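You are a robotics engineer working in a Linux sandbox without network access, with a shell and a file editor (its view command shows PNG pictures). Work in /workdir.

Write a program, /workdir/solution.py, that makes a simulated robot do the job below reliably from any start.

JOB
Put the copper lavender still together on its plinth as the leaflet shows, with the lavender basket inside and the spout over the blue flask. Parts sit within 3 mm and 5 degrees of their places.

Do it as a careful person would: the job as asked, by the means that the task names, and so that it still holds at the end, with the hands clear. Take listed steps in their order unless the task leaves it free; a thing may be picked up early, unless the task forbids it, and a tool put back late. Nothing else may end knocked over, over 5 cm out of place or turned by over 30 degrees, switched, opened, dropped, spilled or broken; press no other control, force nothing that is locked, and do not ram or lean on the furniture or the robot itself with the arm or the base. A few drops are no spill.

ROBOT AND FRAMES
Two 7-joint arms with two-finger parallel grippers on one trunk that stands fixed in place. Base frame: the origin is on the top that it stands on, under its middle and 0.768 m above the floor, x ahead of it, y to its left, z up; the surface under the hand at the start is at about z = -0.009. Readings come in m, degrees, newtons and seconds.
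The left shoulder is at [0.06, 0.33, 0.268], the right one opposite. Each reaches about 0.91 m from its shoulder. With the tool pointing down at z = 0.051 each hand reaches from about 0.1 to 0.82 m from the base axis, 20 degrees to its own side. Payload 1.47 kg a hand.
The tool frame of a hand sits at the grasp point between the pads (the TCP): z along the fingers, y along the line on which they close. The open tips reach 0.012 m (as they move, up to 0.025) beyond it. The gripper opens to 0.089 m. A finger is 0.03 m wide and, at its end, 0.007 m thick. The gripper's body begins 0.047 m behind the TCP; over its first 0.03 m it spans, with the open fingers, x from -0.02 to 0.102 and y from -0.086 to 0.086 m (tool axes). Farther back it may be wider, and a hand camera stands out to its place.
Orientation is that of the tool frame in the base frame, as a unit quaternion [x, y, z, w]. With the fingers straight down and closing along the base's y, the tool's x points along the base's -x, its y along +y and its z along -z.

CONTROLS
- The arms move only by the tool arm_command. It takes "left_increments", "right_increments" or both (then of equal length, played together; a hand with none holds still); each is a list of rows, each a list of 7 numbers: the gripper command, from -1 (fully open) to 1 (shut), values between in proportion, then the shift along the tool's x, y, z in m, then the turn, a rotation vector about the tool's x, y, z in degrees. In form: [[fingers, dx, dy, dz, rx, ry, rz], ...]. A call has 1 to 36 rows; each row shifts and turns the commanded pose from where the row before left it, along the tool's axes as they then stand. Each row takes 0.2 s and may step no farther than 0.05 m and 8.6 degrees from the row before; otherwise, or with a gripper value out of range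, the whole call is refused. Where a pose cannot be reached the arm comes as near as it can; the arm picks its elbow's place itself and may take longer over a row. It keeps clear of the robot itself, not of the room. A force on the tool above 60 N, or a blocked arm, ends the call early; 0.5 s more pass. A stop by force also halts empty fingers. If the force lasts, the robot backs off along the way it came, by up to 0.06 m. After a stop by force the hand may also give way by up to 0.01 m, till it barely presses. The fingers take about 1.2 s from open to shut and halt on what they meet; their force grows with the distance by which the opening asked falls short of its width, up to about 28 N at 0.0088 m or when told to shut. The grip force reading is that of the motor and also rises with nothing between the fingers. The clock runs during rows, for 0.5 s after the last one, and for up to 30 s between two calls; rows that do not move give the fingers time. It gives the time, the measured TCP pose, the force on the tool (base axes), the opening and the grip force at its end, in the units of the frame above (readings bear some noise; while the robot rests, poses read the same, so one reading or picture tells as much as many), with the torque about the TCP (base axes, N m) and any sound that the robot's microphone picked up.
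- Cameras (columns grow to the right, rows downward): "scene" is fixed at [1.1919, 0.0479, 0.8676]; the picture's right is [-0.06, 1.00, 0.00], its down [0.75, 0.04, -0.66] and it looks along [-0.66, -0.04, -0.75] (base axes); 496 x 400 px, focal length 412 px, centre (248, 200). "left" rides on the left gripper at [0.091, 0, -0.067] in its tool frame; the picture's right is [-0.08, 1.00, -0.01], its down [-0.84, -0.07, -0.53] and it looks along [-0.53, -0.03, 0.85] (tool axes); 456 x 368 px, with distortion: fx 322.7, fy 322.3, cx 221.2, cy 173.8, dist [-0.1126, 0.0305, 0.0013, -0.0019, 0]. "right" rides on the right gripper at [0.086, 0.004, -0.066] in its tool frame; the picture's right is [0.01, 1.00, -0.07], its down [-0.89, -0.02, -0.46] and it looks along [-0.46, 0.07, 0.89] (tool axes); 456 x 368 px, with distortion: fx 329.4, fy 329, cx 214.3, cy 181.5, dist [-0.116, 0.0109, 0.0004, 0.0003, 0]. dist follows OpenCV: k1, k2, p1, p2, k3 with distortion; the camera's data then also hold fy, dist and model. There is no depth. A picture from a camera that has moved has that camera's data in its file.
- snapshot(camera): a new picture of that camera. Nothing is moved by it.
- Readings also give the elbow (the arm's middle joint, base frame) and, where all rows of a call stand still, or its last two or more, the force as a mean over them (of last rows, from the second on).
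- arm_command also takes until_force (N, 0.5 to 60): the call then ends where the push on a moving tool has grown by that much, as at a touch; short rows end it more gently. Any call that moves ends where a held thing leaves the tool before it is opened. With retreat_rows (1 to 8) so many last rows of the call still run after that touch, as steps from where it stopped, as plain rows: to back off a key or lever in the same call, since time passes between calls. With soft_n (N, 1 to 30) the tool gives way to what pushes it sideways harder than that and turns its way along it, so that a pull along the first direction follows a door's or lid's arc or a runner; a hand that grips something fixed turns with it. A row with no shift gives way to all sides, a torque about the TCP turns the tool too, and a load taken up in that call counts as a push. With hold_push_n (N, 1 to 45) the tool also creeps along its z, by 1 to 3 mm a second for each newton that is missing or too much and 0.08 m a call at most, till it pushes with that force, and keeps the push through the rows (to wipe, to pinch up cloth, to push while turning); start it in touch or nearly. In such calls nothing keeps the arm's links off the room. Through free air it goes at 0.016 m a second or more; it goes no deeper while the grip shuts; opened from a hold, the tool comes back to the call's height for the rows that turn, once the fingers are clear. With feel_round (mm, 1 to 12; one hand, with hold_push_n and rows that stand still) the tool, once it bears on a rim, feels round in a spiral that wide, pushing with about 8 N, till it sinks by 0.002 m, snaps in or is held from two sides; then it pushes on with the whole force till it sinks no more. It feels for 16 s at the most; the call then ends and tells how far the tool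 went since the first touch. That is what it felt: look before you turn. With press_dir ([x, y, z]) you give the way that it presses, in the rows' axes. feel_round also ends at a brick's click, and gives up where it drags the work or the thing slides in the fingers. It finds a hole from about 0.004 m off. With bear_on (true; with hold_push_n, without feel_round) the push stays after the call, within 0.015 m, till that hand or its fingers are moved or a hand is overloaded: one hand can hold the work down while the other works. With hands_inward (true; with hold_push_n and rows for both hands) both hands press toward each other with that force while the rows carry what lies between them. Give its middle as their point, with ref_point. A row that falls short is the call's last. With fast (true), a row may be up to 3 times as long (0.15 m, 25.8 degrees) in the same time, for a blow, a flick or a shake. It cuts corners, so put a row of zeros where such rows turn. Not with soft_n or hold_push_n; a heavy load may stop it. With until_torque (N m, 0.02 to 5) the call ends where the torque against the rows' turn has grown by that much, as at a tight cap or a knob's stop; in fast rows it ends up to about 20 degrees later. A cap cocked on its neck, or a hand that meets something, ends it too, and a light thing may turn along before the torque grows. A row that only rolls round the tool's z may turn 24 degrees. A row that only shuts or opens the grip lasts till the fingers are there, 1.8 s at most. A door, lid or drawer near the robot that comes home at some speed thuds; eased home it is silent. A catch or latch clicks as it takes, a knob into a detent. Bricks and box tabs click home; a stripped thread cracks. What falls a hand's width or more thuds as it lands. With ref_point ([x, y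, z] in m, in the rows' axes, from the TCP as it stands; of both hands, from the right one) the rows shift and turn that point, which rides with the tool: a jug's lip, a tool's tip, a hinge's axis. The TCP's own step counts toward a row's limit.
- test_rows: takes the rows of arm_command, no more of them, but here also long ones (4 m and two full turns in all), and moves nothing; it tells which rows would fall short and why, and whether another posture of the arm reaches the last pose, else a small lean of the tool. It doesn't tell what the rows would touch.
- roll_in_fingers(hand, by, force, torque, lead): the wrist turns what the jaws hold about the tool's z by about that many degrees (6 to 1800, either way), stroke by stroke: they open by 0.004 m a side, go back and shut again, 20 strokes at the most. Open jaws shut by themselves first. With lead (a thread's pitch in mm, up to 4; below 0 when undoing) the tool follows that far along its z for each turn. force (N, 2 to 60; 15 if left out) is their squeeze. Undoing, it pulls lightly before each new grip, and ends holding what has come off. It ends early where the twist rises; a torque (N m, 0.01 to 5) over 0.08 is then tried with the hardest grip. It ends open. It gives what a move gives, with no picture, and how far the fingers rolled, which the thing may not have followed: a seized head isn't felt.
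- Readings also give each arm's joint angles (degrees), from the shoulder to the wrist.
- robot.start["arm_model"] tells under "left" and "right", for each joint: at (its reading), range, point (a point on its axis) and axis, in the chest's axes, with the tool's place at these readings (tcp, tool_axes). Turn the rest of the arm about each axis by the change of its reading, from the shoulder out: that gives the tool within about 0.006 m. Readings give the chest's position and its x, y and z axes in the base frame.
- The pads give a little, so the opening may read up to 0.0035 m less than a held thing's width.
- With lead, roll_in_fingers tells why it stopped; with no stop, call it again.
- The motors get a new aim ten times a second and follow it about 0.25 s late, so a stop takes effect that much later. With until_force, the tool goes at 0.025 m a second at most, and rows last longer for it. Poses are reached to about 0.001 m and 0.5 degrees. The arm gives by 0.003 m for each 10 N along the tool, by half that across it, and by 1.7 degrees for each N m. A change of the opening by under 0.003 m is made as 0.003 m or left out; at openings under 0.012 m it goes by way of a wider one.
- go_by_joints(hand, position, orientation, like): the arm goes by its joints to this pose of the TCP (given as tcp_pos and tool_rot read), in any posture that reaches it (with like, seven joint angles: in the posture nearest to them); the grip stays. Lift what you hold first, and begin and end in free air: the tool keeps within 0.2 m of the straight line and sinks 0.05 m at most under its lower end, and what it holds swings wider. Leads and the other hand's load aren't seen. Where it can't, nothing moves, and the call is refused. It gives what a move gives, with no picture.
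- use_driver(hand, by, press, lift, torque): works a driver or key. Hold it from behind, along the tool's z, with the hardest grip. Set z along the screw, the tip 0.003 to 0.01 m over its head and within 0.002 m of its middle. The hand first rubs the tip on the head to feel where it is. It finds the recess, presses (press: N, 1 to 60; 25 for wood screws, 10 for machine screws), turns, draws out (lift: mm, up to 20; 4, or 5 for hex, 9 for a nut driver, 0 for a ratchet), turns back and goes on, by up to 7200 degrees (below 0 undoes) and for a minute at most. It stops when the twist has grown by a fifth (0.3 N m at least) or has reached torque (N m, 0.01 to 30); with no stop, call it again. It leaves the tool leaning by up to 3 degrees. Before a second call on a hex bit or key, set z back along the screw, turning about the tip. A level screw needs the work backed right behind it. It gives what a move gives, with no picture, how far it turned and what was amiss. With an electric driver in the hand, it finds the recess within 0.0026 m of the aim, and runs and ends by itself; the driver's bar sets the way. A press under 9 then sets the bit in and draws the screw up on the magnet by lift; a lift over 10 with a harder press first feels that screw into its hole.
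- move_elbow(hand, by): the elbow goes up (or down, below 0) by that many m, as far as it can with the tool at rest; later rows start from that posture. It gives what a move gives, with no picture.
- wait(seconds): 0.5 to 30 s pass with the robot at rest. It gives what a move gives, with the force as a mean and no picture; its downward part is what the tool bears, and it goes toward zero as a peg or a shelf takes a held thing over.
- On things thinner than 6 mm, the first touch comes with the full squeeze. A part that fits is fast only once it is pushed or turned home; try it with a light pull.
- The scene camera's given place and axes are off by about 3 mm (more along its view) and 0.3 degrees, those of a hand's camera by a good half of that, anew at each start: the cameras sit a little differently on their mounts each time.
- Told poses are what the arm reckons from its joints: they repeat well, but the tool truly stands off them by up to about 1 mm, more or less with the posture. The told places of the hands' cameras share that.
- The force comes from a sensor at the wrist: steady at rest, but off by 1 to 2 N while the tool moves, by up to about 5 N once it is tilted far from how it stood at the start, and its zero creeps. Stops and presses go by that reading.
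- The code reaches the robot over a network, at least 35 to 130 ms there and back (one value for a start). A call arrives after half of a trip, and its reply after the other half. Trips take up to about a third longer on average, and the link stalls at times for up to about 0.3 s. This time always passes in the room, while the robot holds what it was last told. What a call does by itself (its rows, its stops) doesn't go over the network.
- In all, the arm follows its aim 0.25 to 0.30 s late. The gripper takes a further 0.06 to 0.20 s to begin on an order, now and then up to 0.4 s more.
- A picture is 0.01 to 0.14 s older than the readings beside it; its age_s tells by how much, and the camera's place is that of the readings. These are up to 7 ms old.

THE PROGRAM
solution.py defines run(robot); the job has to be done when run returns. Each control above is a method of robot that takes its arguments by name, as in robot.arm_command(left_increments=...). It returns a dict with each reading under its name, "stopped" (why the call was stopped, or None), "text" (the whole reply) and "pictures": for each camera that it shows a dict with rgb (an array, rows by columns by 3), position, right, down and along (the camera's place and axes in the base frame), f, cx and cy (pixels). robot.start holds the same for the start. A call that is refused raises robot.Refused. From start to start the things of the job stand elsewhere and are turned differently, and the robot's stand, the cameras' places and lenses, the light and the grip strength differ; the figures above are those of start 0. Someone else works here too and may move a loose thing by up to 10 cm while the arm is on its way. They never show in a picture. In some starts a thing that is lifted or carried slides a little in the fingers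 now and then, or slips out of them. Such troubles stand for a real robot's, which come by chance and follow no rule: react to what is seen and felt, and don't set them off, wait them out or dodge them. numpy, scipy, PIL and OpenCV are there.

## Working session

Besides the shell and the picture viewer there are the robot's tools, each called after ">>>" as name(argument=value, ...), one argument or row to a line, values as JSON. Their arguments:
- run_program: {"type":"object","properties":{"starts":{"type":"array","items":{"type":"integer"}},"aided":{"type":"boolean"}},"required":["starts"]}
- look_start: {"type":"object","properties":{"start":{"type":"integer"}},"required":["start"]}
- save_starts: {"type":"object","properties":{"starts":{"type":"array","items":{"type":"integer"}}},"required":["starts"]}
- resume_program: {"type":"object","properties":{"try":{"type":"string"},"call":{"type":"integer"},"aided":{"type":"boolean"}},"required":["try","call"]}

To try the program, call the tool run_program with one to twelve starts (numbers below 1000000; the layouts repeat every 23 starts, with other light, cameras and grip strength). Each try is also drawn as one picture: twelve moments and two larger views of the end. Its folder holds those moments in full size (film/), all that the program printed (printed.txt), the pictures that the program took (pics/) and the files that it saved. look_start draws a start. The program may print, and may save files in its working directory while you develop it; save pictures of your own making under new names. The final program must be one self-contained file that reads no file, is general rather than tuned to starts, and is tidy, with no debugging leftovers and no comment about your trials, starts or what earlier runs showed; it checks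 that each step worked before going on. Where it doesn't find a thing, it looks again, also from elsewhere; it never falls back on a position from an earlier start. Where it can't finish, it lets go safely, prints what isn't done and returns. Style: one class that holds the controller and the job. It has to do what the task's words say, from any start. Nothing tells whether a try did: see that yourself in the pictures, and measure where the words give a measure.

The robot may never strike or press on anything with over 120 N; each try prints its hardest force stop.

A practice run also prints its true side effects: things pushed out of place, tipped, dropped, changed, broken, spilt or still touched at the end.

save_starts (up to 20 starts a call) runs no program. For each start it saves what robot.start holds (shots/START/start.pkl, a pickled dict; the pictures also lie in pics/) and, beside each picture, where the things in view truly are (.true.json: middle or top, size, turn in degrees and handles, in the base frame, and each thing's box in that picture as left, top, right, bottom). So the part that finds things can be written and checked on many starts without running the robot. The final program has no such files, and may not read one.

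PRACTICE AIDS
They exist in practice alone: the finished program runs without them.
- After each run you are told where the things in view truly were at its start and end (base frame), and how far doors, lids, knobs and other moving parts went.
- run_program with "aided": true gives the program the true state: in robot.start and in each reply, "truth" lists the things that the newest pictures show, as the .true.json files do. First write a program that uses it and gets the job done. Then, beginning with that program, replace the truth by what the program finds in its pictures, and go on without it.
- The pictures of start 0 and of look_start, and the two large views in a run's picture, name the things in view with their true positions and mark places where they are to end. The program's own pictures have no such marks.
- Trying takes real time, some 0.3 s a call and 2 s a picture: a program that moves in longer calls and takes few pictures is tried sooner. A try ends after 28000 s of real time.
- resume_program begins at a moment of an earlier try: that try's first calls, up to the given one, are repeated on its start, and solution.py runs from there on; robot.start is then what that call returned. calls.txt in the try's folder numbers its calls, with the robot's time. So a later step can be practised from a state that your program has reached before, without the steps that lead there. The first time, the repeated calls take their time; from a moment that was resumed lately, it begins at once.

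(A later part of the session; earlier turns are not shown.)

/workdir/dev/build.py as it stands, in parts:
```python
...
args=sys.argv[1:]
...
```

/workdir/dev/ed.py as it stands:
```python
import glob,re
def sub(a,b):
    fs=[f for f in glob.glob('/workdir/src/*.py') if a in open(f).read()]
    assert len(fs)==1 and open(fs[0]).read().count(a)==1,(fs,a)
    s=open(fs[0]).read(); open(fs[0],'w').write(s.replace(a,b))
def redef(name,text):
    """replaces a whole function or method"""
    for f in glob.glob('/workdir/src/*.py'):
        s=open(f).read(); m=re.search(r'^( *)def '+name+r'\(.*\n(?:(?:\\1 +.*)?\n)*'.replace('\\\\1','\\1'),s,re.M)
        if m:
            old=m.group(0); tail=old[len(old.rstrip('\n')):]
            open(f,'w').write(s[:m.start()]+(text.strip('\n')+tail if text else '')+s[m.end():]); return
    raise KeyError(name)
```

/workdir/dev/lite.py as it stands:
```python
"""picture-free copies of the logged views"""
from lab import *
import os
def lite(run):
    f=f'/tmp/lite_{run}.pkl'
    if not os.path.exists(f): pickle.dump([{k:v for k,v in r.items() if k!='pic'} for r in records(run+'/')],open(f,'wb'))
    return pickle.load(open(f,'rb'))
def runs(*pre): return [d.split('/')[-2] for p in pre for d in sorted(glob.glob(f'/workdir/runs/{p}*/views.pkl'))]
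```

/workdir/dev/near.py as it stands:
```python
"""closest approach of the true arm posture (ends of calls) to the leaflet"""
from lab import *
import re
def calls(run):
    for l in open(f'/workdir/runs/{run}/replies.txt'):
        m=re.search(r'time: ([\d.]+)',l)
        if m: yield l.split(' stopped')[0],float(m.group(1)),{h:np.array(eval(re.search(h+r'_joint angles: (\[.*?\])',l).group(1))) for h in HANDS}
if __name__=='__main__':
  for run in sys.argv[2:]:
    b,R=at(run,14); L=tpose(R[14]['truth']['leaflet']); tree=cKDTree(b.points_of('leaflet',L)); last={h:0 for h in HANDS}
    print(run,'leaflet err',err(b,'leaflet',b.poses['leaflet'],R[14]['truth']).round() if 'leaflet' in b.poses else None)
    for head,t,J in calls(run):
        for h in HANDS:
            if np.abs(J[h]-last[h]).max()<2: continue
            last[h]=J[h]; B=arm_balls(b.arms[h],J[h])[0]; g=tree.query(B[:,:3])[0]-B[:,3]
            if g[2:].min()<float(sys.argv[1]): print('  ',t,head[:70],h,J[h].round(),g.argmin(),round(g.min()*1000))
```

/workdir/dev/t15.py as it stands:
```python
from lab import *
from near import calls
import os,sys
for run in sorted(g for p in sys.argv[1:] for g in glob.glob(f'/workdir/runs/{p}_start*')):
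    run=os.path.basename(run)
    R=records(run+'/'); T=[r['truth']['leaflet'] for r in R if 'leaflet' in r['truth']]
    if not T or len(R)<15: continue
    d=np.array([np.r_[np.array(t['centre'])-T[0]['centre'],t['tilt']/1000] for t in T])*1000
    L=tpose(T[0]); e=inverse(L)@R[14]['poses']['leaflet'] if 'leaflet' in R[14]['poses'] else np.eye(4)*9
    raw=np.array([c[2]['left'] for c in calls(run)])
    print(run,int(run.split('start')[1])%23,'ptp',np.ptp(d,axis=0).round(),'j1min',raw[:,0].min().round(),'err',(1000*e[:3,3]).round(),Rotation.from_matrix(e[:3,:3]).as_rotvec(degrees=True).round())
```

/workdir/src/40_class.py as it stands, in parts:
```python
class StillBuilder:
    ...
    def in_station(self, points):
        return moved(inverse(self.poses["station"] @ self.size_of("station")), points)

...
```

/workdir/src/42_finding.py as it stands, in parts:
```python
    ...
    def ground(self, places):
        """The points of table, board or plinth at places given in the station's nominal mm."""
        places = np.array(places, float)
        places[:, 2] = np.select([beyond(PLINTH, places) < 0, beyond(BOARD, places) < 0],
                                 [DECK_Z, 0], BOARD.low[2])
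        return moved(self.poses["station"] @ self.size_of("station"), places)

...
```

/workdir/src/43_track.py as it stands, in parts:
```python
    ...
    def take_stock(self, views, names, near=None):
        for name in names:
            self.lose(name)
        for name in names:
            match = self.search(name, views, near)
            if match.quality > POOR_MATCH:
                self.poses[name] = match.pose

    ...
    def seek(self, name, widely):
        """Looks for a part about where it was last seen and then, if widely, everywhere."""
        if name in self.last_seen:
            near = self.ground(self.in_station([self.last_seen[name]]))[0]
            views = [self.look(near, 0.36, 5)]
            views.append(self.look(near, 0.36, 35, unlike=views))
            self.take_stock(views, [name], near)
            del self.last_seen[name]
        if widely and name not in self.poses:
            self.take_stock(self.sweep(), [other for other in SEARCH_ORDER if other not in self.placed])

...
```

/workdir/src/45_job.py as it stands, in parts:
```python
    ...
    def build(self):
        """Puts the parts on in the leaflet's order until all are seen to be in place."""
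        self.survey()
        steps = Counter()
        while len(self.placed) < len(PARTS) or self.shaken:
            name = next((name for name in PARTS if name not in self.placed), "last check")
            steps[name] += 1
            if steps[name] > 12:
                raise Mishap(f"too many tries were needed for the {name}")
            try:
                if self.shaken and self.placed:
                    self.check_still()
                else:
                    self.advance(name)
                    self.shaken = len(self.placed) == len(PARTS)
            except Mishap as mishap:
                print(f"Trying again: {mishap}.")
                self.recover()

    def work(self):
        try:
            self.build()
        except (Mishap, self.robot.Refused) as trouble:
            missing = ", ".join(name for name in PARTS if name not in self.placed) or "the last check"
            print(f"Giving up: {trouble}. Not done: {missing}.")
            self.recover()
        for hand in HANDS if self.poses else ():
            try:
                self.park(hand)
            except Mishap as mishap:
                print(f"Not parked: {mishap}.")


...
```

```bash
cd /workdir/dev && cat > e1.py <<'EOF'
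from ed import *
sub('''            near = self.ground(self.in_station([self.last_seen[name]]))[0]
''','''            near = self.ground(self.in_station([self.last_seen.pop(name)]))[0]
''')
sub('''            self.take_stock(views, [name], near)
            del self.last_seen[name]
''','''            self.take_stock(views, [name], near)
''')
sub('''            except Mishap as mishap:
                print(f"Trying again: {mishap}.")
''','''            except (Mishap, self.robot.Refused) as trouble:
                print(f"Trying again: {trouble}.")
''')
EOF
python3 e1.py; cat drift.py; export OMP_NUM_THREADS=1; (timeout 560 python3 drift.py 2 14 21 11 > /tmp/m1.txt 2>&1 &) ; timeout 560 python3 drift.py 12 17 18 22 > /tmp/m2.txt 2>&1; sleep 15; cat /tmp/m1.txt /tmp/m2.txt
```

```text
"""dry runs with the arm's drift simulated"""
from dry import *
class Drift(Dry):
    def setj(b,h,j):
        t=forward(b.arms[h],j)[0][0]
        b.reading[h+'_tcp_pos']=t[:3,3].copy(); b.reading[h+'_tool_rot']=Rotation.from_matrix(t[:3,:3]).as_quat(); b.reading[h+'_joint angles']=j
        b.J[h].append(j)
    def jump(b,h,t):
        if not b.J[h]: return b.setj(h,solve(b.arms[h],[t])[0][0])
        b.setj(h,solve(b.arms[h],[t],b.reading[h+'_joint angles'])[0][0])
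    def drive(b,h,tools,**k):
        b.calls+=1
        for t in tools: b.jump(h,t)
    def go_by_joints(b,h,t):
        j=solve(b.arms[h],[t])[0][0]; T=forward(b.arms[h],np.linspace(b.reading[h+'_joint angles'],j,9))[0]
        if b.arrived(h,t) and not b.arrived(h,b.parking[h]): b.stray.append(round(1000*np.linalg.norm((T-t)[:,:3,3],axis=1).max())*(-1 if b.held else 1))
        b.setj(h,j)
    def move_elbow(b,hand,by):
        arm=b.arms[hand]; t=b.tool(hand); j=np.array(b.reading[hand+'_joint angles']); top=forward(arm,solve(arm,[t])[0])[1][0,3,2]; b.lifts+=1
        for _ in range(150):
            if forward(arm,j)[1][0,3,2]>top-0.008: break
            c=solve(arm,[t,t],j+np.outer([1,-1],[2,0,-2,0,0,0,0]))[0]; j=c[forward(arm,c)[1][:,3,2].argmax()]; b.setj(hand,j)
    def note(b,r): pass
    def travel(b,h,t):
        r=b.route(h,t); b.rows+=len(r)
        if not len(r): b.notes.append('NOROUTE'); b.go_by_joints(h,t)
        b.follow(h,r); b.rest(h)
for s in map(int,sys.argv[1:]):
    t0=time.time(); b=Drift(SimpleNamespace(start=start(s),Refused=KeyError)); b.robot.move_elbow=b.move_elbow; b.J={h:[] for h in HANDS}; b.calls=b.lifts=0; b.stray=[]; b.setup(s)
    b.snapshot=lambda h:SimpleNamespace(pose=b.tool(h)@b.mounts[h]) if h in HANDS else None
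    b.sweep()
    for n in PARTS:
        if n in b.poses: b.do(n)
        else: b.poses[n]=b.place_of(n); b.placed.append(n)
    print(s,b.calls,b.lifts,b.stray,[(int(np.min(b.J[h],0)[0]),int(np.abs(b.J[h]).max(0)[2])) for h in HANDS],*b.notes,f'{time.time()-t0:.0f}s',flush=True)
2 81 8 [2, 11, 17, -4] [(-44, 42), (-34, 49)] FAR:cooling pot[0.32 0.32 0.32] 48s
14 79 2 [19, 14] [(-5, 38), (-35, 42)] 41s
21 89 8 [51, 8, 24, 13, 30] [(-35, 54), (-35, 52)] back:cooling pot aside:cooling pot/0 56s
12 84 9 [2, 16, 7] [(-35, 43), (-34, 41)] 38s
17 83 10 [14, 20] [(-34, 39), (-34, 48)] 40s
18 78 2 [23, 16, 13] [(-20, 36), (-34, 51)] 37s
22 81 4 [29, 30] [(-34, 44), (-36, 51)] 40s
```

```bash
cd /workdir && python3 dev/build.py hooks
```

```text
2210 lines
```

>>> run_program(
  starts=[37,129,25,113,87,31,36,16,65,66],
  aided=true,
)

```text
start 37: the program ran to its end; ended at 899 s after 510 calls; force stops 0; side effects: none; picture: runs/021_start37/film.png
truly, at the start (base frame, m): spirit burner middle [0.713, 0.187, 0.017], turned -10.0 degrees; iron fire ring middle [0.483, -0.404, 0.032], turned -84.0 degrees; copper boiler middle [0.514, 0.188, 0.044], turned -141.0 degrees; copper column middle [0.667, -0.563, 0.038], turned -165.0 degrees; lavender basket middle [0.685, 0.104, 0.038], turned -44.0 degrees; onion dome middle [0.585, -0.407, 0.044], turned 104.0 degrees; blue essence flask middle [0.69, -0.034, 0.03], turned 124.0 degrees; cooling pot middle [0.497, -0.561, 0.041], turned 179.0 degrees; cooling coil middle [0.397, 0.165, 0.063], turned 27.0 degrees; swan neck pipe middle [0.651, -0.124, 0.06], turned 93.0 degrees; tomato jar clasp middle [0.23, -0.244, 0.117], turned to 0.0 degrees (shut 0.0, open 85.0); tomato jar lid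 middle [0.253, -0.293, 0.121], turned to -0.0 degrees (shut 0.0, open 115.0); leaflet middle [0.216, 0.067, 0.127], turned 96.0 degrees; still plinth middle [0.503, -0.159, 0.05], turned 93.0 degrees; tomato jar middle [0.253, -0.294, 0.054], turned -155.0 degrees; still parts board middle [0.55, -0.157, 0.033], turned 93.0 degrees
truly, at the end (base frame, m): iron fire ring middle [0.507, -0.248, 0.049], turned -92.0 degrees; copper boiler middle [0.507, -0.248, 0.104], turned -162.0 degrees; copper column middle [0.507, -0.248, 0.162], turned -147.0 degrees; onion dome middle [0.507, -0.249, 0.221], turned 129.0 degrees; blue essence flask middle [0.498, -0.042, 0.047], turned 156.0 degrees; cooling pot middle [0.5, -0.097, 0.125], turned 92.0 degrees; cooling coil middle [0.501, -0.118, 0.15], turned 90.0 degrees; swan neck pipe middle [0.505, -0.184, 0.242], turned 93.0 degrees; rice packet middle [0.231, -0.554, 0.094], turned 34.0 degrees; tomato jar lid middle [0.253, -0.293, 0.121], turned to -0.0 degrees (shut 0.0, open 115.0); tomato jar clasp middle [0.23, -0.244, 0.117], turned to 0.0 degrees (shut 0.0, open 85.0); pepper mill middle [0.472, -0.7, 0.091], turned -77.0 degrees; tomato jar middle [0.253, -0.294, 0.054], turned -155.0 degrees
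truly, parts that move: tomato jar clasp turns from 0 (shut) to 85 (open) degrees: 0 at the start, 0 to 0 on the way, 0 at the end; tomato jar lid turns from 0 (shut) to 115 (open) degrees: -0 at the start, -0 to -0 on the way, -0 at the end; brown carton right bottom flap turns from 90 (shut) to 0 (open) degrees: -0 at the start, -0 to -0 on the way, -0 at the end; brown carton back bottom flap turns from 90 (shut) to 0 (open) degrees: 0 at the start, 0 to 0 on the way, 0 at the end
Trying again: the column slipped out of the fingers.

start 129: the program ran to its end; ended at 729 s after 409 calls; force stops 0; side effects: none; picture: runs/021_start129/film.png
truly, at the start (base frame, m): spirit burner middle [0.713, 0.187, 0.017], turned -10.0 degrees; iron fire ring middle [0.483, -0.404, 0.032], turned -84.0 degrees; copper boiler middle [0.514, 0.188, 0.044], turned -141.0 degrees; copper column middle [0.667, -0.563, 0.038], turned -165.0 degrees; lavender basket middle [0.685, 0.103, 0.038], turned -44.0 degrees; onion dome middle [0.585, -0.407, 0.044], turned 104.0 degrees; blue essence flask middle [0.69, -0.034, 0.03], turned 124.0 degrees; cooling pot middle [0.497, -0.561, 0.041], turned 179.0 degrees; cooling coil middle [0.397, 0.165, 0.063], turned 27.0 degrees; swan neck pipe middle [0.651, -0.124, 0.06], turned 93.0 degrees; tomato jar lid middle [0.253, -0.293, 0.121], turned to -0.0 degrees (shut 0.0, open 115.0); still plinth middle [0.503, -0.159, 0.05], turned 93.0 degrees; tomato jar middle [0.253, -0.294, 0.054], turned -155.0 degrees; leaflet middle [0.216, 0.067, 0.127], turned 96.0 degrees; still parts board middle [0.55, -0.157, 0.033], turned 93.0 degrees
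truly, at the end (base frame, m): iron fire ring middle [0.508, -0.248, 0.049], turned -95.0 degrees; copper boiler middle [0.508, -0.248, 0.104], turned -167.0 degrees; copper column middle [0.507, -0.249, 0.162], turned 172.0 degrees; onion dome middle [0.508, -0.248, 0.221], turned 135.0 degrees; blue essence flask middle [0.498, -0.042, 0.047], turned 152.0 degrees; cooling pot middle [0.499, -0.096, 0.125], turned 93.0 degrees; cooling coil middle [0.502, -0.118, 0.15], turned 95.0 degrees; swan neck pipe middle [0.505, -0.183, 0.242], turned 93.0 degrees; rice packet middle [0.231, -0.554, 0.094], turned 34.0 degrees; tomato jar lid middle [0.253, -0.293, 0.121], turned to -0.0 degrees (shut 0.0, open 115.0); tomato jar clasp middle [0.23, -0.244, 0.117], turned to 0.0 degrees (shut 0.0, open 85.0); pepper mill middle [0.472, -0.7, 0.091], turned -77.0 degrees; tomato jar middle [0.253, -0.294, 0.054], turned -155.0 degrees
truly, parts that move: tomato jar lid turns from 0 (shut) to 115 (open) degrees: -0 at the start, -0 to -0 on the way, -0 at the end; tomato jar clasp turns from 0 (shut) to 85 (open) degrees: 0 at the start, 0 to 0 on the way, 0 at the end

start 25: the program ran to its end; ended at 865 s after 469 calls; force stops 0; side effects: none; picture: runs/021_start25/film.png
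truly, at the start (base frame, m): spirit burner middle [0.597, -0.016, 0.021], turned -11.0 degrees; iron fire ring middle [0.189, -0.066, 0.029], turned 129.0 degrees; copper boiler middle [0.601, 0.324, 0.041], turned 35.0 degrees; copper column middle [0.298, -0.322, 0.035], turned 175.0 degrees; lavender basket middle [0.773, 0.184, 0.036], turned 51.0 degrees; onion dome middle [0.308, -0.201, 0.041], turned -97.0 degrees; blue essence flask middle [0.41, -0.077, 0.027], turned -165.0 degrees; cooling pot middle [0.127, -0.195, 0.039], turned -7.0 degrees; cooling coil middle [0.689, 0.229, 0.06], turned -80.0 degrees; swan neck pipe middle [0.544, -0.003, 0.057], turned 49.0 degrees; still parts board middle [0.445, 0.044, 0.031], turned 49.0 degrees; still plinth middle [0.408, 0.076, 0.047], turned 49.0 degrees; leaflet middle [0.344, 0.472, 0.125], turned 51.0 degrees
truly, at the end (base frame, m): iron fire ring middle [0.349, 0.005, 0.046], turned 145.0 degrees; copper boiler middle [0.349, 0.005, 0.1], turned -21.0 degrees; copper column middle [0.349, 0.005, 0.157], turned 102.0 degrees; onion dome middle [0.349, 0.004, 0.215], turned -92.0 degrees; blue essence flask middle [0.487, 0.167, 0.044], turned -97.0 degrees; cooling pot middle [0.45, 0.124, 0.121], turned 50.0 degrees; cooling coil middle [0.436, 0.108, 0.146], turned 49.0 degrees; swan neck pipe middle [0.392, 0.055, 0.236], turned 50.0 degrees; leaflet middle [0.344, 0.472, 0.125], turned 51.0 degrees
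truly, parts that move: olive jar lid turns from 0 (shut) to 115 (open) degrees: -0 at the start, -0 to -0 on the way, -0 at the end; olive jar clasp turns from 0 (shut) to 85 (open) degrees: 0 at the start, 0 to 0 on the way, 0 at the end
Trying again: the fingers did not close on the fire ring as they should.

start 113: the program ran to its end; ended at 910 s after 490 calls; force stops 0; side effects: none; picture: runs/021_start113/film.png
truly, at the start (base frame, m): spirit burner middle [0.562, 0.098, 0.021], turned -151.0 degrees; iron fire ring middle [0.229, -0.051, 0.03], turned -121.0 degrees; copper boiler middle [0.662, 0.438, 0.042], turned -32.0 degrees; copper column middle [0.276, -0.24, 0.036], turned -3.0 degrees; lavender basket middle [0.709, 0.268, 0.036], turned 94.0 degrees; onion dome middle [0.343, -0.156, 0.042], turned -152.0 degrees; blue essence flask middle [0.513, 0.038, 0.028], turned 60.0 degrees; cooling pot middle [0.09, -0.167, 0.039], turned -125.0 degrees; cooling coil middle [0.596, 0.322, 0.06], turned -71.0 degrees; swan neck pipe middle [0.493, 0.079, 0.057], turned 51.0 degrees; leaflet middle [0.325, 0.534, 0.126], turned 60.0 degrees; still parts board middle [0.396, 0.121, 0.031], turned 51.0 degrees; still plinth middle [0.359, 0.15, 0.048], turned 51.0 degrees; rose wine bottle middle [0.828, 0.479, 0.131], turned 150.0 degrees
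truly, at the end (base frame, m): iron fire ring middle [0.304, 0.082, 0.047], turned -91.0 degrees; copper boiler middle [0.304, 0.081, 0.1], turned -57.0 degrees; copper column middle [0.304, 0.082, 0.158], turned -22.0 degrees; onion dome middle [0.304, 0.082, 0.215], turned -104.0 degrees; blue essence flask middle [0.432, 0.24, 0.044], turned 151.0 degrees; cooling pot middle [0.399, 0.199, 0.121], turned 52.0 degrees; cooling coil middle [0.386, 0.183, 0.146], turned 53.0 degrees; swan neck pipe middle [0.345, 0.133, 0.237], turned 51.0 degrees; leaflet middle [0.325, 0.534, 0.126], turned 60.0 degrees; pestle middle [0.126, 0.617, 0.073], turned -123.0 degrees
Trying again: the column slipped out of the fingers.

start 87: the program ran to its end; ended at 810 s after 457 calls; force stops 0; side effects: none; picture: runs/021_start87/film.png
truly, at the start (base frame, m): spirit burner middle [0.604, -0.027, 0.025], turned 71.0 degrees; iron fire ring middle [0.315, -0.529, 0.031], turned -171.0 degrees; copper boiler middle [0.451, 0.198, 0.045], turned 20.0 degrees; copper column middle [0.628, -0.571, 0.039], turned 66.0 degrees; lavender basket middle [0.666, 0.064, 0.04], turned 11.0 degrees; onion dome middle [0.587, -0.467, 0.045], turned -175.0 degrees; blue essence flask middle [0.633, -0.395, 0.031], turned 91.0 degrees; cooling pot middle [0.44, -0.594, 0.043], turned 144.0 degrees; cooling coil middle [0.456, 0.052, 0.064], turned 30.0 degrees; swan neck pipe middle [0.621, -0.184, 0.061], turned 86.0 degrees; still plinth middle [0.467, -0.202, 0.051], turned 86.0 degrees; leaflet middle [0.196, 0.049, 0.13], turned 85.0 degrees; still parts board middle [0.515, -0.205, 0.035], turned 86.0 degrees
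truly, at the end (base frame, m): iron fire ring middle [0.462, -0.292, 0.05], turned -5.0 degrees; copper boiler middle [0.461, -0.292, 0.103], turned -7.0 degrees; copper column middle [0.461, -0.292, 0.16], turned 125.0 degrees; onion dome middle [0.462, -0.292, 0.217], turned -143.0 degrees; blue essence flask middle [0.476, -0.084, 0.048], turned -107.0 degrees; cooling pot middle [0.473, -0.138, 0.124], turned 85.0 degrees; cooling coil middle [0.47, -0.16, 0.148], turned 89.0 degrees; swan neck pipe middle [0.466, -0.226, 0.238], turned 86.0 degrees; olive jar clasp middle [0.108, -0.492, 0.12], turned to 0.0 degrees (shut 0.0, open 85.0); olive jar lid middle [0.093, -0.544, 0.124], turned to -0.0 degrees (shut 0.0, open 115.0); pepper mill middle [0.15, -0.692, 0.094], turned 55.0 degrees; olive jar middle [0.093, -0.544, 0.057], turned 164.0 degrees
truly, parts that move: olive jar lid turns from 0 (shut) to 115 (open) degrees: -0 at the start, -0 to -0 on the way, -0 at the end; olive jar clasp turns from 0 (shut) to 85 (open) degrees: 0 at the start, 0 to 0 on the way, 0 at the end
Trying again: a part is no longer where it was.
Trying again: the column slipped out of the fingers.

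start 31: the program ran to its end; ended at 941 s after 519 calls; force stops 0; side effects: none; picture: runs/021_start31/film.png
truly, at the start (base frame, m): spirit burner middle [0.641, 0.157, 0.029], turned 0.0 degrees; iron fire ring middle [0.255, -0.089, 0.038], turned 112.0 degrees; copper boiler middle [0.803, 0.301, 0.051], turned 7.0 degrees; copper column middle [0.233, -0.251, 0.044], turned 146.0 degrees; lavender basket middle [0.706, 0.4, 0.045], turned -100.0 degrees; onion dome middle [0.36, -0.199, 0.051], turned 71.0 degrees; blue essence flask middle [0.586, -0.042, 0.036], turned -64.0 degrees; cooling pot middle [0.136, -0.22, 0.048], turned 168.0 degrees; cooling coil middle [0.545, 0.331, 0.07], turned 136.0 degrees; swan neck pipe middle [0.569, -0.002, 0.067], turned 49.0 degrees; leaflet middle [0.382, 0.477, 0.132], turned 60.0 degrees
truly, at the end (base frame, m): spirit burner middle [0.376, 0.009, 0.047], turned -43.0 degrees; iron fire ring middle [0.376, 0.009, 0.056], turned 114.0 degrees; copper boiler middle [0.376, 0.009, 0.112], turned -38.0 degrees; copper column middle [0.376, 0.009, 0.173], turned 108.0 degrees; onion dome middle [0.375, 0.009, 0.233], turned 84.0 degrees; blue essence flask middle [0.515, 0.167, 0.054], turned 18.0 degrees; cooling pot middle [0.478, 0.125, 0.134], turned 48.0 degrees; cooling coil middle [0.464, 0.109, 0.16], turned 46.0 degrees; swan neck pipe middle [0.419, 0.059, 0.255], turned 48.0 degrees; leaflet middle [0.382, 0.477, 0.132], turned 60.0 degrees
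Trying again: the basket slipped out of the fingers.
Trying again: the coil slipped out of the fingers.

start 36: the program ran to its end; ended at 763 s after 419 calls; force stops 0; side effects: none; picture: runs/021_start36/film.png
truly, at the start (base frame, m): spirit burner middle [0.64, 0.041, 0.029], turned 157.0 degrees; iron fire ring middle [0.19, -0.065, 0.039], turned -90.0 degrees; copper boiler middle [0.704, 0.324, 0.051], turned -159.0 degrees; copper column middle [0.294, -0.348, 0.045], turned 67.0 degrees; lavender basket middle [0.777, 0.156, 0.045], turned 61.0 degrees; onion dome middle [0.376, -0.235, 0.051], turned 128.0 degrees; blue essence flask middle [0.669, -0.018, 0.036], turned 56.0 degrees; cooling pot middle [0.122, -0.23, 0.049], turned 156.0 degrees; cooling coil middle [0.568, 0.27, 0.071], turned -80.0 degrees; swan neck pipe middle [0.558, -0.066, 0.068], turned 44.0 degrees; leaflet middle [0.428, 0.463, 0.132], turned 47.0 degrees; still plinth middle [0.431, 0.026, 0.057], turned 44.0 degrees; still parts board middle [0.464, -0.009, 0.04], turned 44.0 degrees
truly, at the end (base frame, m): iron fire ring middle [0.365, -0.037, 0.057], turned -99.0 degrees; copper boiler middle [0.365, -0.039, 0.113], turned 137.0 degrees; copper column middle [0.365, -0.038, 0.174], turned 153.0 degrees; onion dome middle [0.365, -0.038, 0.235], turned 154.0 degrees; blue essence flask middle [0.518, 0.109, 0.054], turned 67.0 degrees; cooling pot middle [0.477, 0.07, 0.136], turned 43.0 degrees; cooling coil middle [0.462, 0.056, 0.162], turned 44.0 degrees; swan neck pipe middle [0.413, 0.009, 0.258], turned 44.0 degrees; leaflet middle [0.428, 0.463, 0.132], turned 47.0 degrees
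Trying again: the fingers did not close on the boiler as they should.

start 16: the program ran to its end; ended at 908 s after 495 calls; force stops 0; side effects: none; picture: runs/021_start16/film.png
truly, at the start (base frame, m): spirit burner middle [0.583, 0.269, 0.023], turned 10.0 degrees; iron fire ring middle [0.154, 0.002, 0.032], turned 59.0 degrees; copper boiler middle [0.566, 0.451, 0.044], turned -179.0 degrees; copper column middle [0.191, -0.279, 0.038], turned 48.0 degrees; lavender basket middle [0.767, 0.321, 0.038], turned -68.0 degrees; onion dome middle [0.341, -0.135, 0.044], turned -113.0 degrees; blue essence flask middle [0.479, -0.065, 0.03], turned -4.0 degrees; cooling pot middle [0.006, -0.148, 0.042], turned -126.0 degrees; cooling coil middle [0.692, 0.255, 0.063], turned -37.0 degrees; swan neck pipe middle [0.516, 0.047, 0.06], turned 48.0 degrees; leaflet middle [0.371, 0.539, 0.127], turned 46.0 degrees; still parts board middle [0.415, 0.098, 0.033], turned 48.0 degrees; still plinth middle [0.379, 0.131, 0.05], turned 48.0 degrees
truly, at the end (base frame, m): iron fire ring middle [0.316, 0.061, 0.049], turned 144.0 degrees; copper boiler middle [0.317, 0.06, 0.105], turned 124.0 degrees; copper column middle [0.316, 0.06, 0.164], turned -10.0 degrees; onion dome middle [0.317, 0.061, 0.224], turned -101.0 degrees; blue essence flask middle [0.462, 0.222, 0.047], turned 156.0 degrees; cooling pot middle [0.424, 0.18, 0.127], turned 48.0 degrees; cooling coil middle [0.41, 0.163, 0.152], turned 50.0 degrees; swan neck pipe middle [0.364, 0.111, 0.246], turned 48.0 degrees; leaflet middle [0.371, 0.539, 0.127], turned 46.0 degrees

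start 65: the program ran to its end; ended at 751 s after 406 calls; force stops 0; side effects: none; picture: runs/021_start65/film.png
truly, at the start (base frame, m): spirit burner middle [0.536, -0.11, 0.025], turned 129.0 degrees; iron fire ring middle [0.158, -0.038, 0.031], turned -28.0 degrees; copper boiler middle [0.763, 0.375, 0.041], turned 148.0 degrees; copper column middle [0.316, -0.311, 0.04], turned -53.0 degrees; lavender basket middle [0.801, 0.227, 0.041], turned 172.0 degrees; onion dome middle [0.409, -0.228, 0.046], turned -72.0 degrees; blue essence flask middle [0.658, -0.044, 0.02], turned 38.0 degrees; cooling pot middle [0.263, -0.168, 0.044], turned -90.0 degrees; cooling coil middle [0.566, 0.245, 0.066], turned -63.0 degrees; swan neck pipe middle [0.557, -0.019, 0.063], turned 48.0 degrees; still plinth middle [0.427, 0.061, 0.053], turned 48.0 degrees; green bean jar clasp middle [0.232, 0.512, 0.148], turned to 0.0 degrees (shut 0.0, open 85.0); leaflet middle [0.473, 0.503, 0.128], turned 52.0 degrees; still parts board middle [0.461, 0.03, 0.036], turned 48.0 degrees; green bean jar lid middle [0.179, 0.524, 0.152], turned to -0.0 degrees (shut 0.0, open 115.0)
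truly, at the end (base frame, m): iron fire ring middle [0.367, -0.005, 0.052], turned 62.0 degrees; copper boiler middle [0.367, -0.006, 0.108], turned 73.0 degrees; copper column middle [0.368, -0.006, 0.169], turned 3.0 degrees; onion dome middle [0.367, -0.006, 0.23], turned -43.0 degrees; blue essence flask middle [0.505, 0.148, 0.049], turned -32.0 degrees; cooling pot middle [0.468, 0.108, 0.131], turned 48.0 degrees; cooling coil middle [0.455, 0.093, 0.157], turned 47.0 degrees; swan neck pipe middle [0.411, 0.044, 0.252], turned 48.0 degrees; green bean jar clasp middle [0.232, 0.512, 0.148], turned to 0.0 degrees (shut 0.0, open 85.0); green bean jar lid middle [0.179, 0.524, 0.152], turned to -0.0 degrees (shut 0.0, open 115.0); leaflet middle [0.473, 0.503, 0.128], turned 52.0 degrees; green bean jar middle [0.179, 0.524, 0.07], turned 77.0 degrees
truly, parts that move: green bean jar clasp turns from 0 (shut) to 85 (open) degrees: 0 at the start, 0 to 0 on the way, 0 at the end; green bean jar lid turns from 0 (shut) to 115 (open) degrees: -0 at the start, -0 to -0 on the way, -0 at the end

start 66: the program ran to its end; ended at 851 s after 470 calls; force stops 0; side effects: none; picture: runs/021_start66/film.png
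truly, at the start (base frame, m): spirit burner middle [0.687, 0.118, 0.023], turned 178.0 degrees; iron fire ring middle [0.4, -0.307, 0.032], turned 3.0 degrees; copper boiler middle [0.537, 0.215, 0.044], turned -117.0 degrees; copper column middle [0.599, -0.517, 0.038], turned 1.0 degrees; lavender basket middle [0.415, 0.24, 0.039], turned 105.0 degrees; onion dome middle [0.624, -0.351, 0.044], turned 136.0 degrees; blue essence flask middle [0.669, -0.422, 0.03], turned -106.0 degrees; cooling pot middle [0.457, -0.54, 0.039], turned 171.0 degrees; cooling coil middle [0.689, 0.309, 0.064], turned 16.0 degrees; swan neck pipe middle [0.659, -0.068, 0.061], turned 86.0 degrees; leaflet middle [0.25, 0.245, 0.126], turned 79.0 degrees; tomato jar lid middle [0.232, -0.268, 0.121], turned to -0.0 degrees (shut 0.0, open 115.0); still plinth middle [0.5, -0.085, 0.051], turned 86.0 degrees; still parts board middle [0.549, -0.089, 0.034], turned 86.0 degrees; tomato jar middle [0.232, -0.268, 0.054], turned -30.0 degrees
truly, at the end (base frame, m): iron fire ring middle [0.493, -0.178, 0.05], turned -25.0 degrees; copper boiler middle [0.492, -0.178, 0.106], turned -154.0 degrees; copper column middle [0.493, -0.178, 0.165], turned 47.0 degrees; onion dome middle [0.493, -0.179, 0.225], turned 170.0 degrees; blue essence flask middle [0.509, 0.038, 0.047], turned 46.0 degrees; cooling pot middle [0.504, -0.018, 0.128], turned 85.0 degrees; cooling coil middle [0.503, -0.041, 0.153], turned 84.0 degrees; swan neck pipe middle [0.498, -0.11, 0.247], turned 86.0 degrees; rusk packet middle [0.173, -0.601, 0.086], turned 137.0 degrees; tomato jar clasp middle [0.204, -0.315, 0.116], turned to 0.0 degrees (shut 0.0, open 85.0); tomato jar lid middle [0.232, -0.268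, 0.121], turned to -0.0 degrees (shut 0.0, open 115.0); leaflet middle [0.25, 0.245, 0.126], turned 79.0 degrees
truly, parts that move: tomato jar lid turns from 0 (shut) to 115 (open) degrees: -0 at the start, -0 to -0 on the way, -0 at the end; tomato jar clasp turns from 0 (shut) to 85 (open) degrees: 0 at the start, 0 to 0 on the way, 0 at the end
Trying again: the cooling pot slipped out of the fingers.
```

```bash
cd /workdir/dev && cp -r ../src /tmp/src_021; export OMP_NUM_THREADS=1; python3 t15.py 021 | cut -c1-60; python3 shifts.py 021 | grep final; grep -h "inspect:coil.*off" ../runs/02[01]_start*/log.txt | sed 's/.*dyaw/dyaw/' | cut -c1-100; grep -h "NONE\|REFUSED\|swing_over\|out of reach" ../runs/021_start*/log.txt | cut -c1-200
```

```text
021_start113 21 ptp [0. 0. 0. 0.] j1min -73.0 err [  2. -12.
021_start129 14 ptp [0. 0. 0. 0.] j1min -5.0 err [ 1. -5.  4
021_start16 16 ptp [0. 0. 0. 0.] j1min -50.0 err [ 4. -9. 10
021_start25 2 ptp [0. 0. 0. 0.] j1min -36.0 err [  4. -12.  
021_start31 8 ptp [0. 0. 0. 0.] j1min -42.0 err [  3. -13.  
021_start36 13 ptp [0. 0. 0. 0.] j1min -53.0 err [  1. -10. 
021_start37 14 ptp [0. 0. 0. 0.] j1min -7.0 err [ 4. -8.  8.
021_start65 19 ptp [0. 0. 0. 0.] j1min -53.0 err [-0. -3.  4
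021_start66 20 ptp [0. 0. 0. 0.] j1min -36.0 err [-1. -7.  8
021_start87 18 ptp [0. 0. 0. 0.] j1min -13.0 err [ 0. -4.  7
final burner [ 0.15 -0.28] [0.68 0.58] [1.02 1.23 1.28 1.63]
final fire ring [ 0.14 -0.07] [0.48 0.61] [0.81 1.02 1.05 1.23]
final boiler [-0.17 -0.29] [0.36 0.9 ] [1.23 1.28 1.42 1.55]
final column [-0.11 -0.15] [0.56 0.81] [0.72 1.05 1.63 2.05]
final basket [-0.54  0.2 ] [0.72 0.93] [1.28 1.52 1.96 2.22]
final dome [-0.28 -0.28] [0.55 0.77] [1.22 1.23 1.28 1.64]
final flask [-0.43 -0.33] [0.64 0.41] [0.96 1.07 1.31 1.62]
final cooling pot [-0.06  0.05] [0.68 0.76] [1.02 1.15 1.33 1.64]
final coil [-0.52 -0.14] [0.59 0.69] [1.16 1.22 1.43 1.81]
final pipe [-0.59 -0.3 ] [0.84 0.81] [1.07 1.81 2.23 2.33]
dyaw -1.3 off [-0.2  0.8 -0. ] tilt 0.1 yaw -0.0 misfit 0.28 q 0.42/2
dyaw 2.2 off [-1.2  0.2 -0.2] tilt 0.0 yaw 0.1 misfit 0.43 q 0.39/2
dyaw 0.1 off [ 1.  -1.2 -0.1] tilt 0.1 yaw -0.2 misfit 0.53 q 0.40/2
dyaw -1.4 off [ 0.2  1.5 -0. ] tilt 0.1 yaw -0.0 misfit 0.50 q 0.47/2
dyaw 1.3 off [-0.3 -0.8 -0.6] tilt 0.1 yaw -0.1 misfit 0.34 q 0.39/2
dyaw -0.6 off [-0.6  0.  -0.4] tilt 0.1 yaw 0.1 misfit 0.20 q 0.39/2
dyaw 0.2 off [-0.1  0.2 -0.1] tilt 0.0 yaw -0.1 misfit 0.09 q 0.39/2
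dyaw -0.6 off [-0.3  0.  -0.3] tilt 0.1 yaw 0.0 misfit 0.13 q 0.41/2
dyaw -1.0 off [ 1.5 -0.6 -0.2] tilt 0.1 yaw -0.2 misfit 0.53 q 0.38/2
dyaw 3.3 off [ 0.4 -0.1 -0.2] tilt 0.0 yaw -0.1 misfit 0.15 q 0.36/2
dyaw 0.4 off [ 0.  -0.2 -0.3] tilt 0.0 yaw -0.0 misfit 0.10 q 0.41/2
dyaw 0.4 off [-0.3 -0.1 -0.4] tilt 0.0 yaw 0.1 misfit 0.14 q 0.42/2
dyaw -1.6 off [ 0.  -0.2  0.2] tilt 0.0 yaw 0.0 misfit 0.10 q 0.41/2
dyaw -2.5 off [-0.6  0.9  0. ] tilt 0.0 yaw -0.1 misfit 0.38 q 0.39/4
dyaw -1.1 off [ 1.3 -0.9 -0.2] tilt 0.0 yaw -8.1 misfit 1.63 q 0.37/2
dyaw -1.9 off [ 0.4 -0.  -0.3] tilt 0.0 yaw -0.0 misfit 0.15 q 0.38/2
dyaw 0.5 off [-1.2  1.1 -0.6] tilt 0.1 yaw 0.0 misfit 0.53 q 0.45/2
dyaw 2.9 off [-0.4 -1.2  0.1] tilt 0.0 yaw 0.1 misfit 0.42 q 0.37/2
dyaw -0.3 off [-1.5 -0.1 -1.2] tilt 0.0 yaw -0.2 misfit 0.56 q 0.38/2
dyaw 3.0 off [-0.7 -0.9 -0.3] tilt 0.0 yaw 0.3 misfit 0.38 q 0.39/2
dyaw 0.7 off [-1.1 -0.  -0.4] tilt 0.0 yaw -0.1 misfit 0.38 q 0.37/2
dyaw 0.7 off [-1.4  2.3 -0. ] tilt 0.1 yaw -0.0 misfit 0.87 q 0.41/2
dyaw 1.9 off [ 1.1  1.4 -0.1] tilt 0.1 yaw 0.2 misfit 0.58 q 0.41/2
dyaw -2.8 off [ 0.8  0.  -0.5] tilt 0.0 yaw -0.0 misfit 0.28 q 0.41/2
```

```bash
cd /workdir && python3 dev/build.py && python3 - <<'EOF'
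import ast,re,collections
s=open('solution.py').read(); t=ast.parse(s)
used=collections.Counter(n.id for n in ast.walk(t) if isinstance(n,ast.Name) and isinstance(n.ctx,ast.Load))
attrs=collections.Counter(n.attr for n in ast.walk(t) if isinstance(n,ast.Attribute) and isinstance(n.ctx,ast.Load))
defs=[n.name for n in ast.walk(t) if isinstance(n,(ast.FunctionDef,ast.ClassDef))]
tops=[x.id for n in t.body if isinstance(n,ast.Assign) for g in n.targets for x in ast.walk(g) if isinstance(x,ast.Name)]
imps=[(a.asname or a.name) for n in t.body if isinstance(n,(ast.Import,ast.ImportFrom)) for a in n.names]
print('unused',[d for d in defs+tops+imps if not used[d] and not attrs[d]])
stored={n.attr for n in ast.walk(t) if isinstance(n,ast.Attribute) and isinstance(n.ctx,ast.Store)}
print('attrs never read',[a for a in stored if not attrs[a]])
for f in ast.walk(t):
    if isinstance(f,ast.FunctionDef):
        st={n.id for n in ast.walk(f) if isinstance(n,ast.Name) and isinstance(n.ctx,ast.Store)}|{a.arg for a in f.args.args}
        ld={n.id for n in ast.walk(f) if isinstance(n,ast.Name) and isinstance(n.ctx,ast.Load)}
        if st-ld-{'_','self'}: print('unused local',f.name,st-ld-{'_','self'})
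print('classes',[n.name for n in t.body if isinstance(n,ast.ClassDef)],'longest line',max(map(len,s.split('\n'))))
EOF
grep -n -i "truth\|pickle\|open(\|debug\|trial\|start [0-9]\|layout\|earlier run\|todo\|time\.sleep" solution.py; grep -n "print(" solution.py; sed -n 1,32p solution.py; grep -n "^ *#" solution.py | grep -v -- "-----" | cut -c1-160
```

```text
2126 lines
unused ['__init__']
attrs never read []
classes ['Mishap', 'StillBuilder'] longest line 115
2108:                print(f"Trying again: {trouble}.")
2116:            print(f"Giving up: {trouble}. Not done: {missing}.")
2122:                print(f"Not parked: {mishap}.")
"""Builds the copper lavender still on its plinth with a two-armed robot.

Every part has a small geometric model. Its pose is found by laying the model's
outline on the edges in the camera pictures; grasps and paths are planned against
those poses, and each part is seated by touch and then checked by eye.
"""
from collections import Counter
from contextlib import suppress
from functools import cache
from itertools import product
from types import SimpleNamespace

import cv2
import numpy as np
from scipy.interpolate import CubicSpline
from scipy.ndimage import gaussian_filter
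from scipy.spatial import cKDTree
from scipy.spatial.transform import Rotation

HANDS = ("left", "right")
UP = np.array([0.0, 0.0, 1.0])
MM = 0.001


# ---------------------------------------------------------------- poses

def unit(v):
    return v / np.maximum(np.linalg.norm(v, axis=-1, keepdims=True), 1e-12)


def frame(place=(0, 0, 0), axes=None):
    """A pose as a 4 x 4 matrix."""
95:# In mm at nominal size, with the origin under the middle of the foot.
153:# The spout and the coil's lead-in show which way these otherwise round parts are turned.
446:# In the leaflet's order.
468:# Once the second part is seen in its place, it answers for the first, which it hides or rests on.
473:# The plainest things come first, so that they are not mistaken for the others.
477:# How a part may have shifted in the fingers: mm downward, and degrees about their closing line.
480:# A held part's play: mm along the tool's axes, then degrees about them.
485:# Where a part that will not go down into its seat is tried next, in mm from the aim.
495:# Mean and spread of each paint's log colours, taken against those of the slate board.
```

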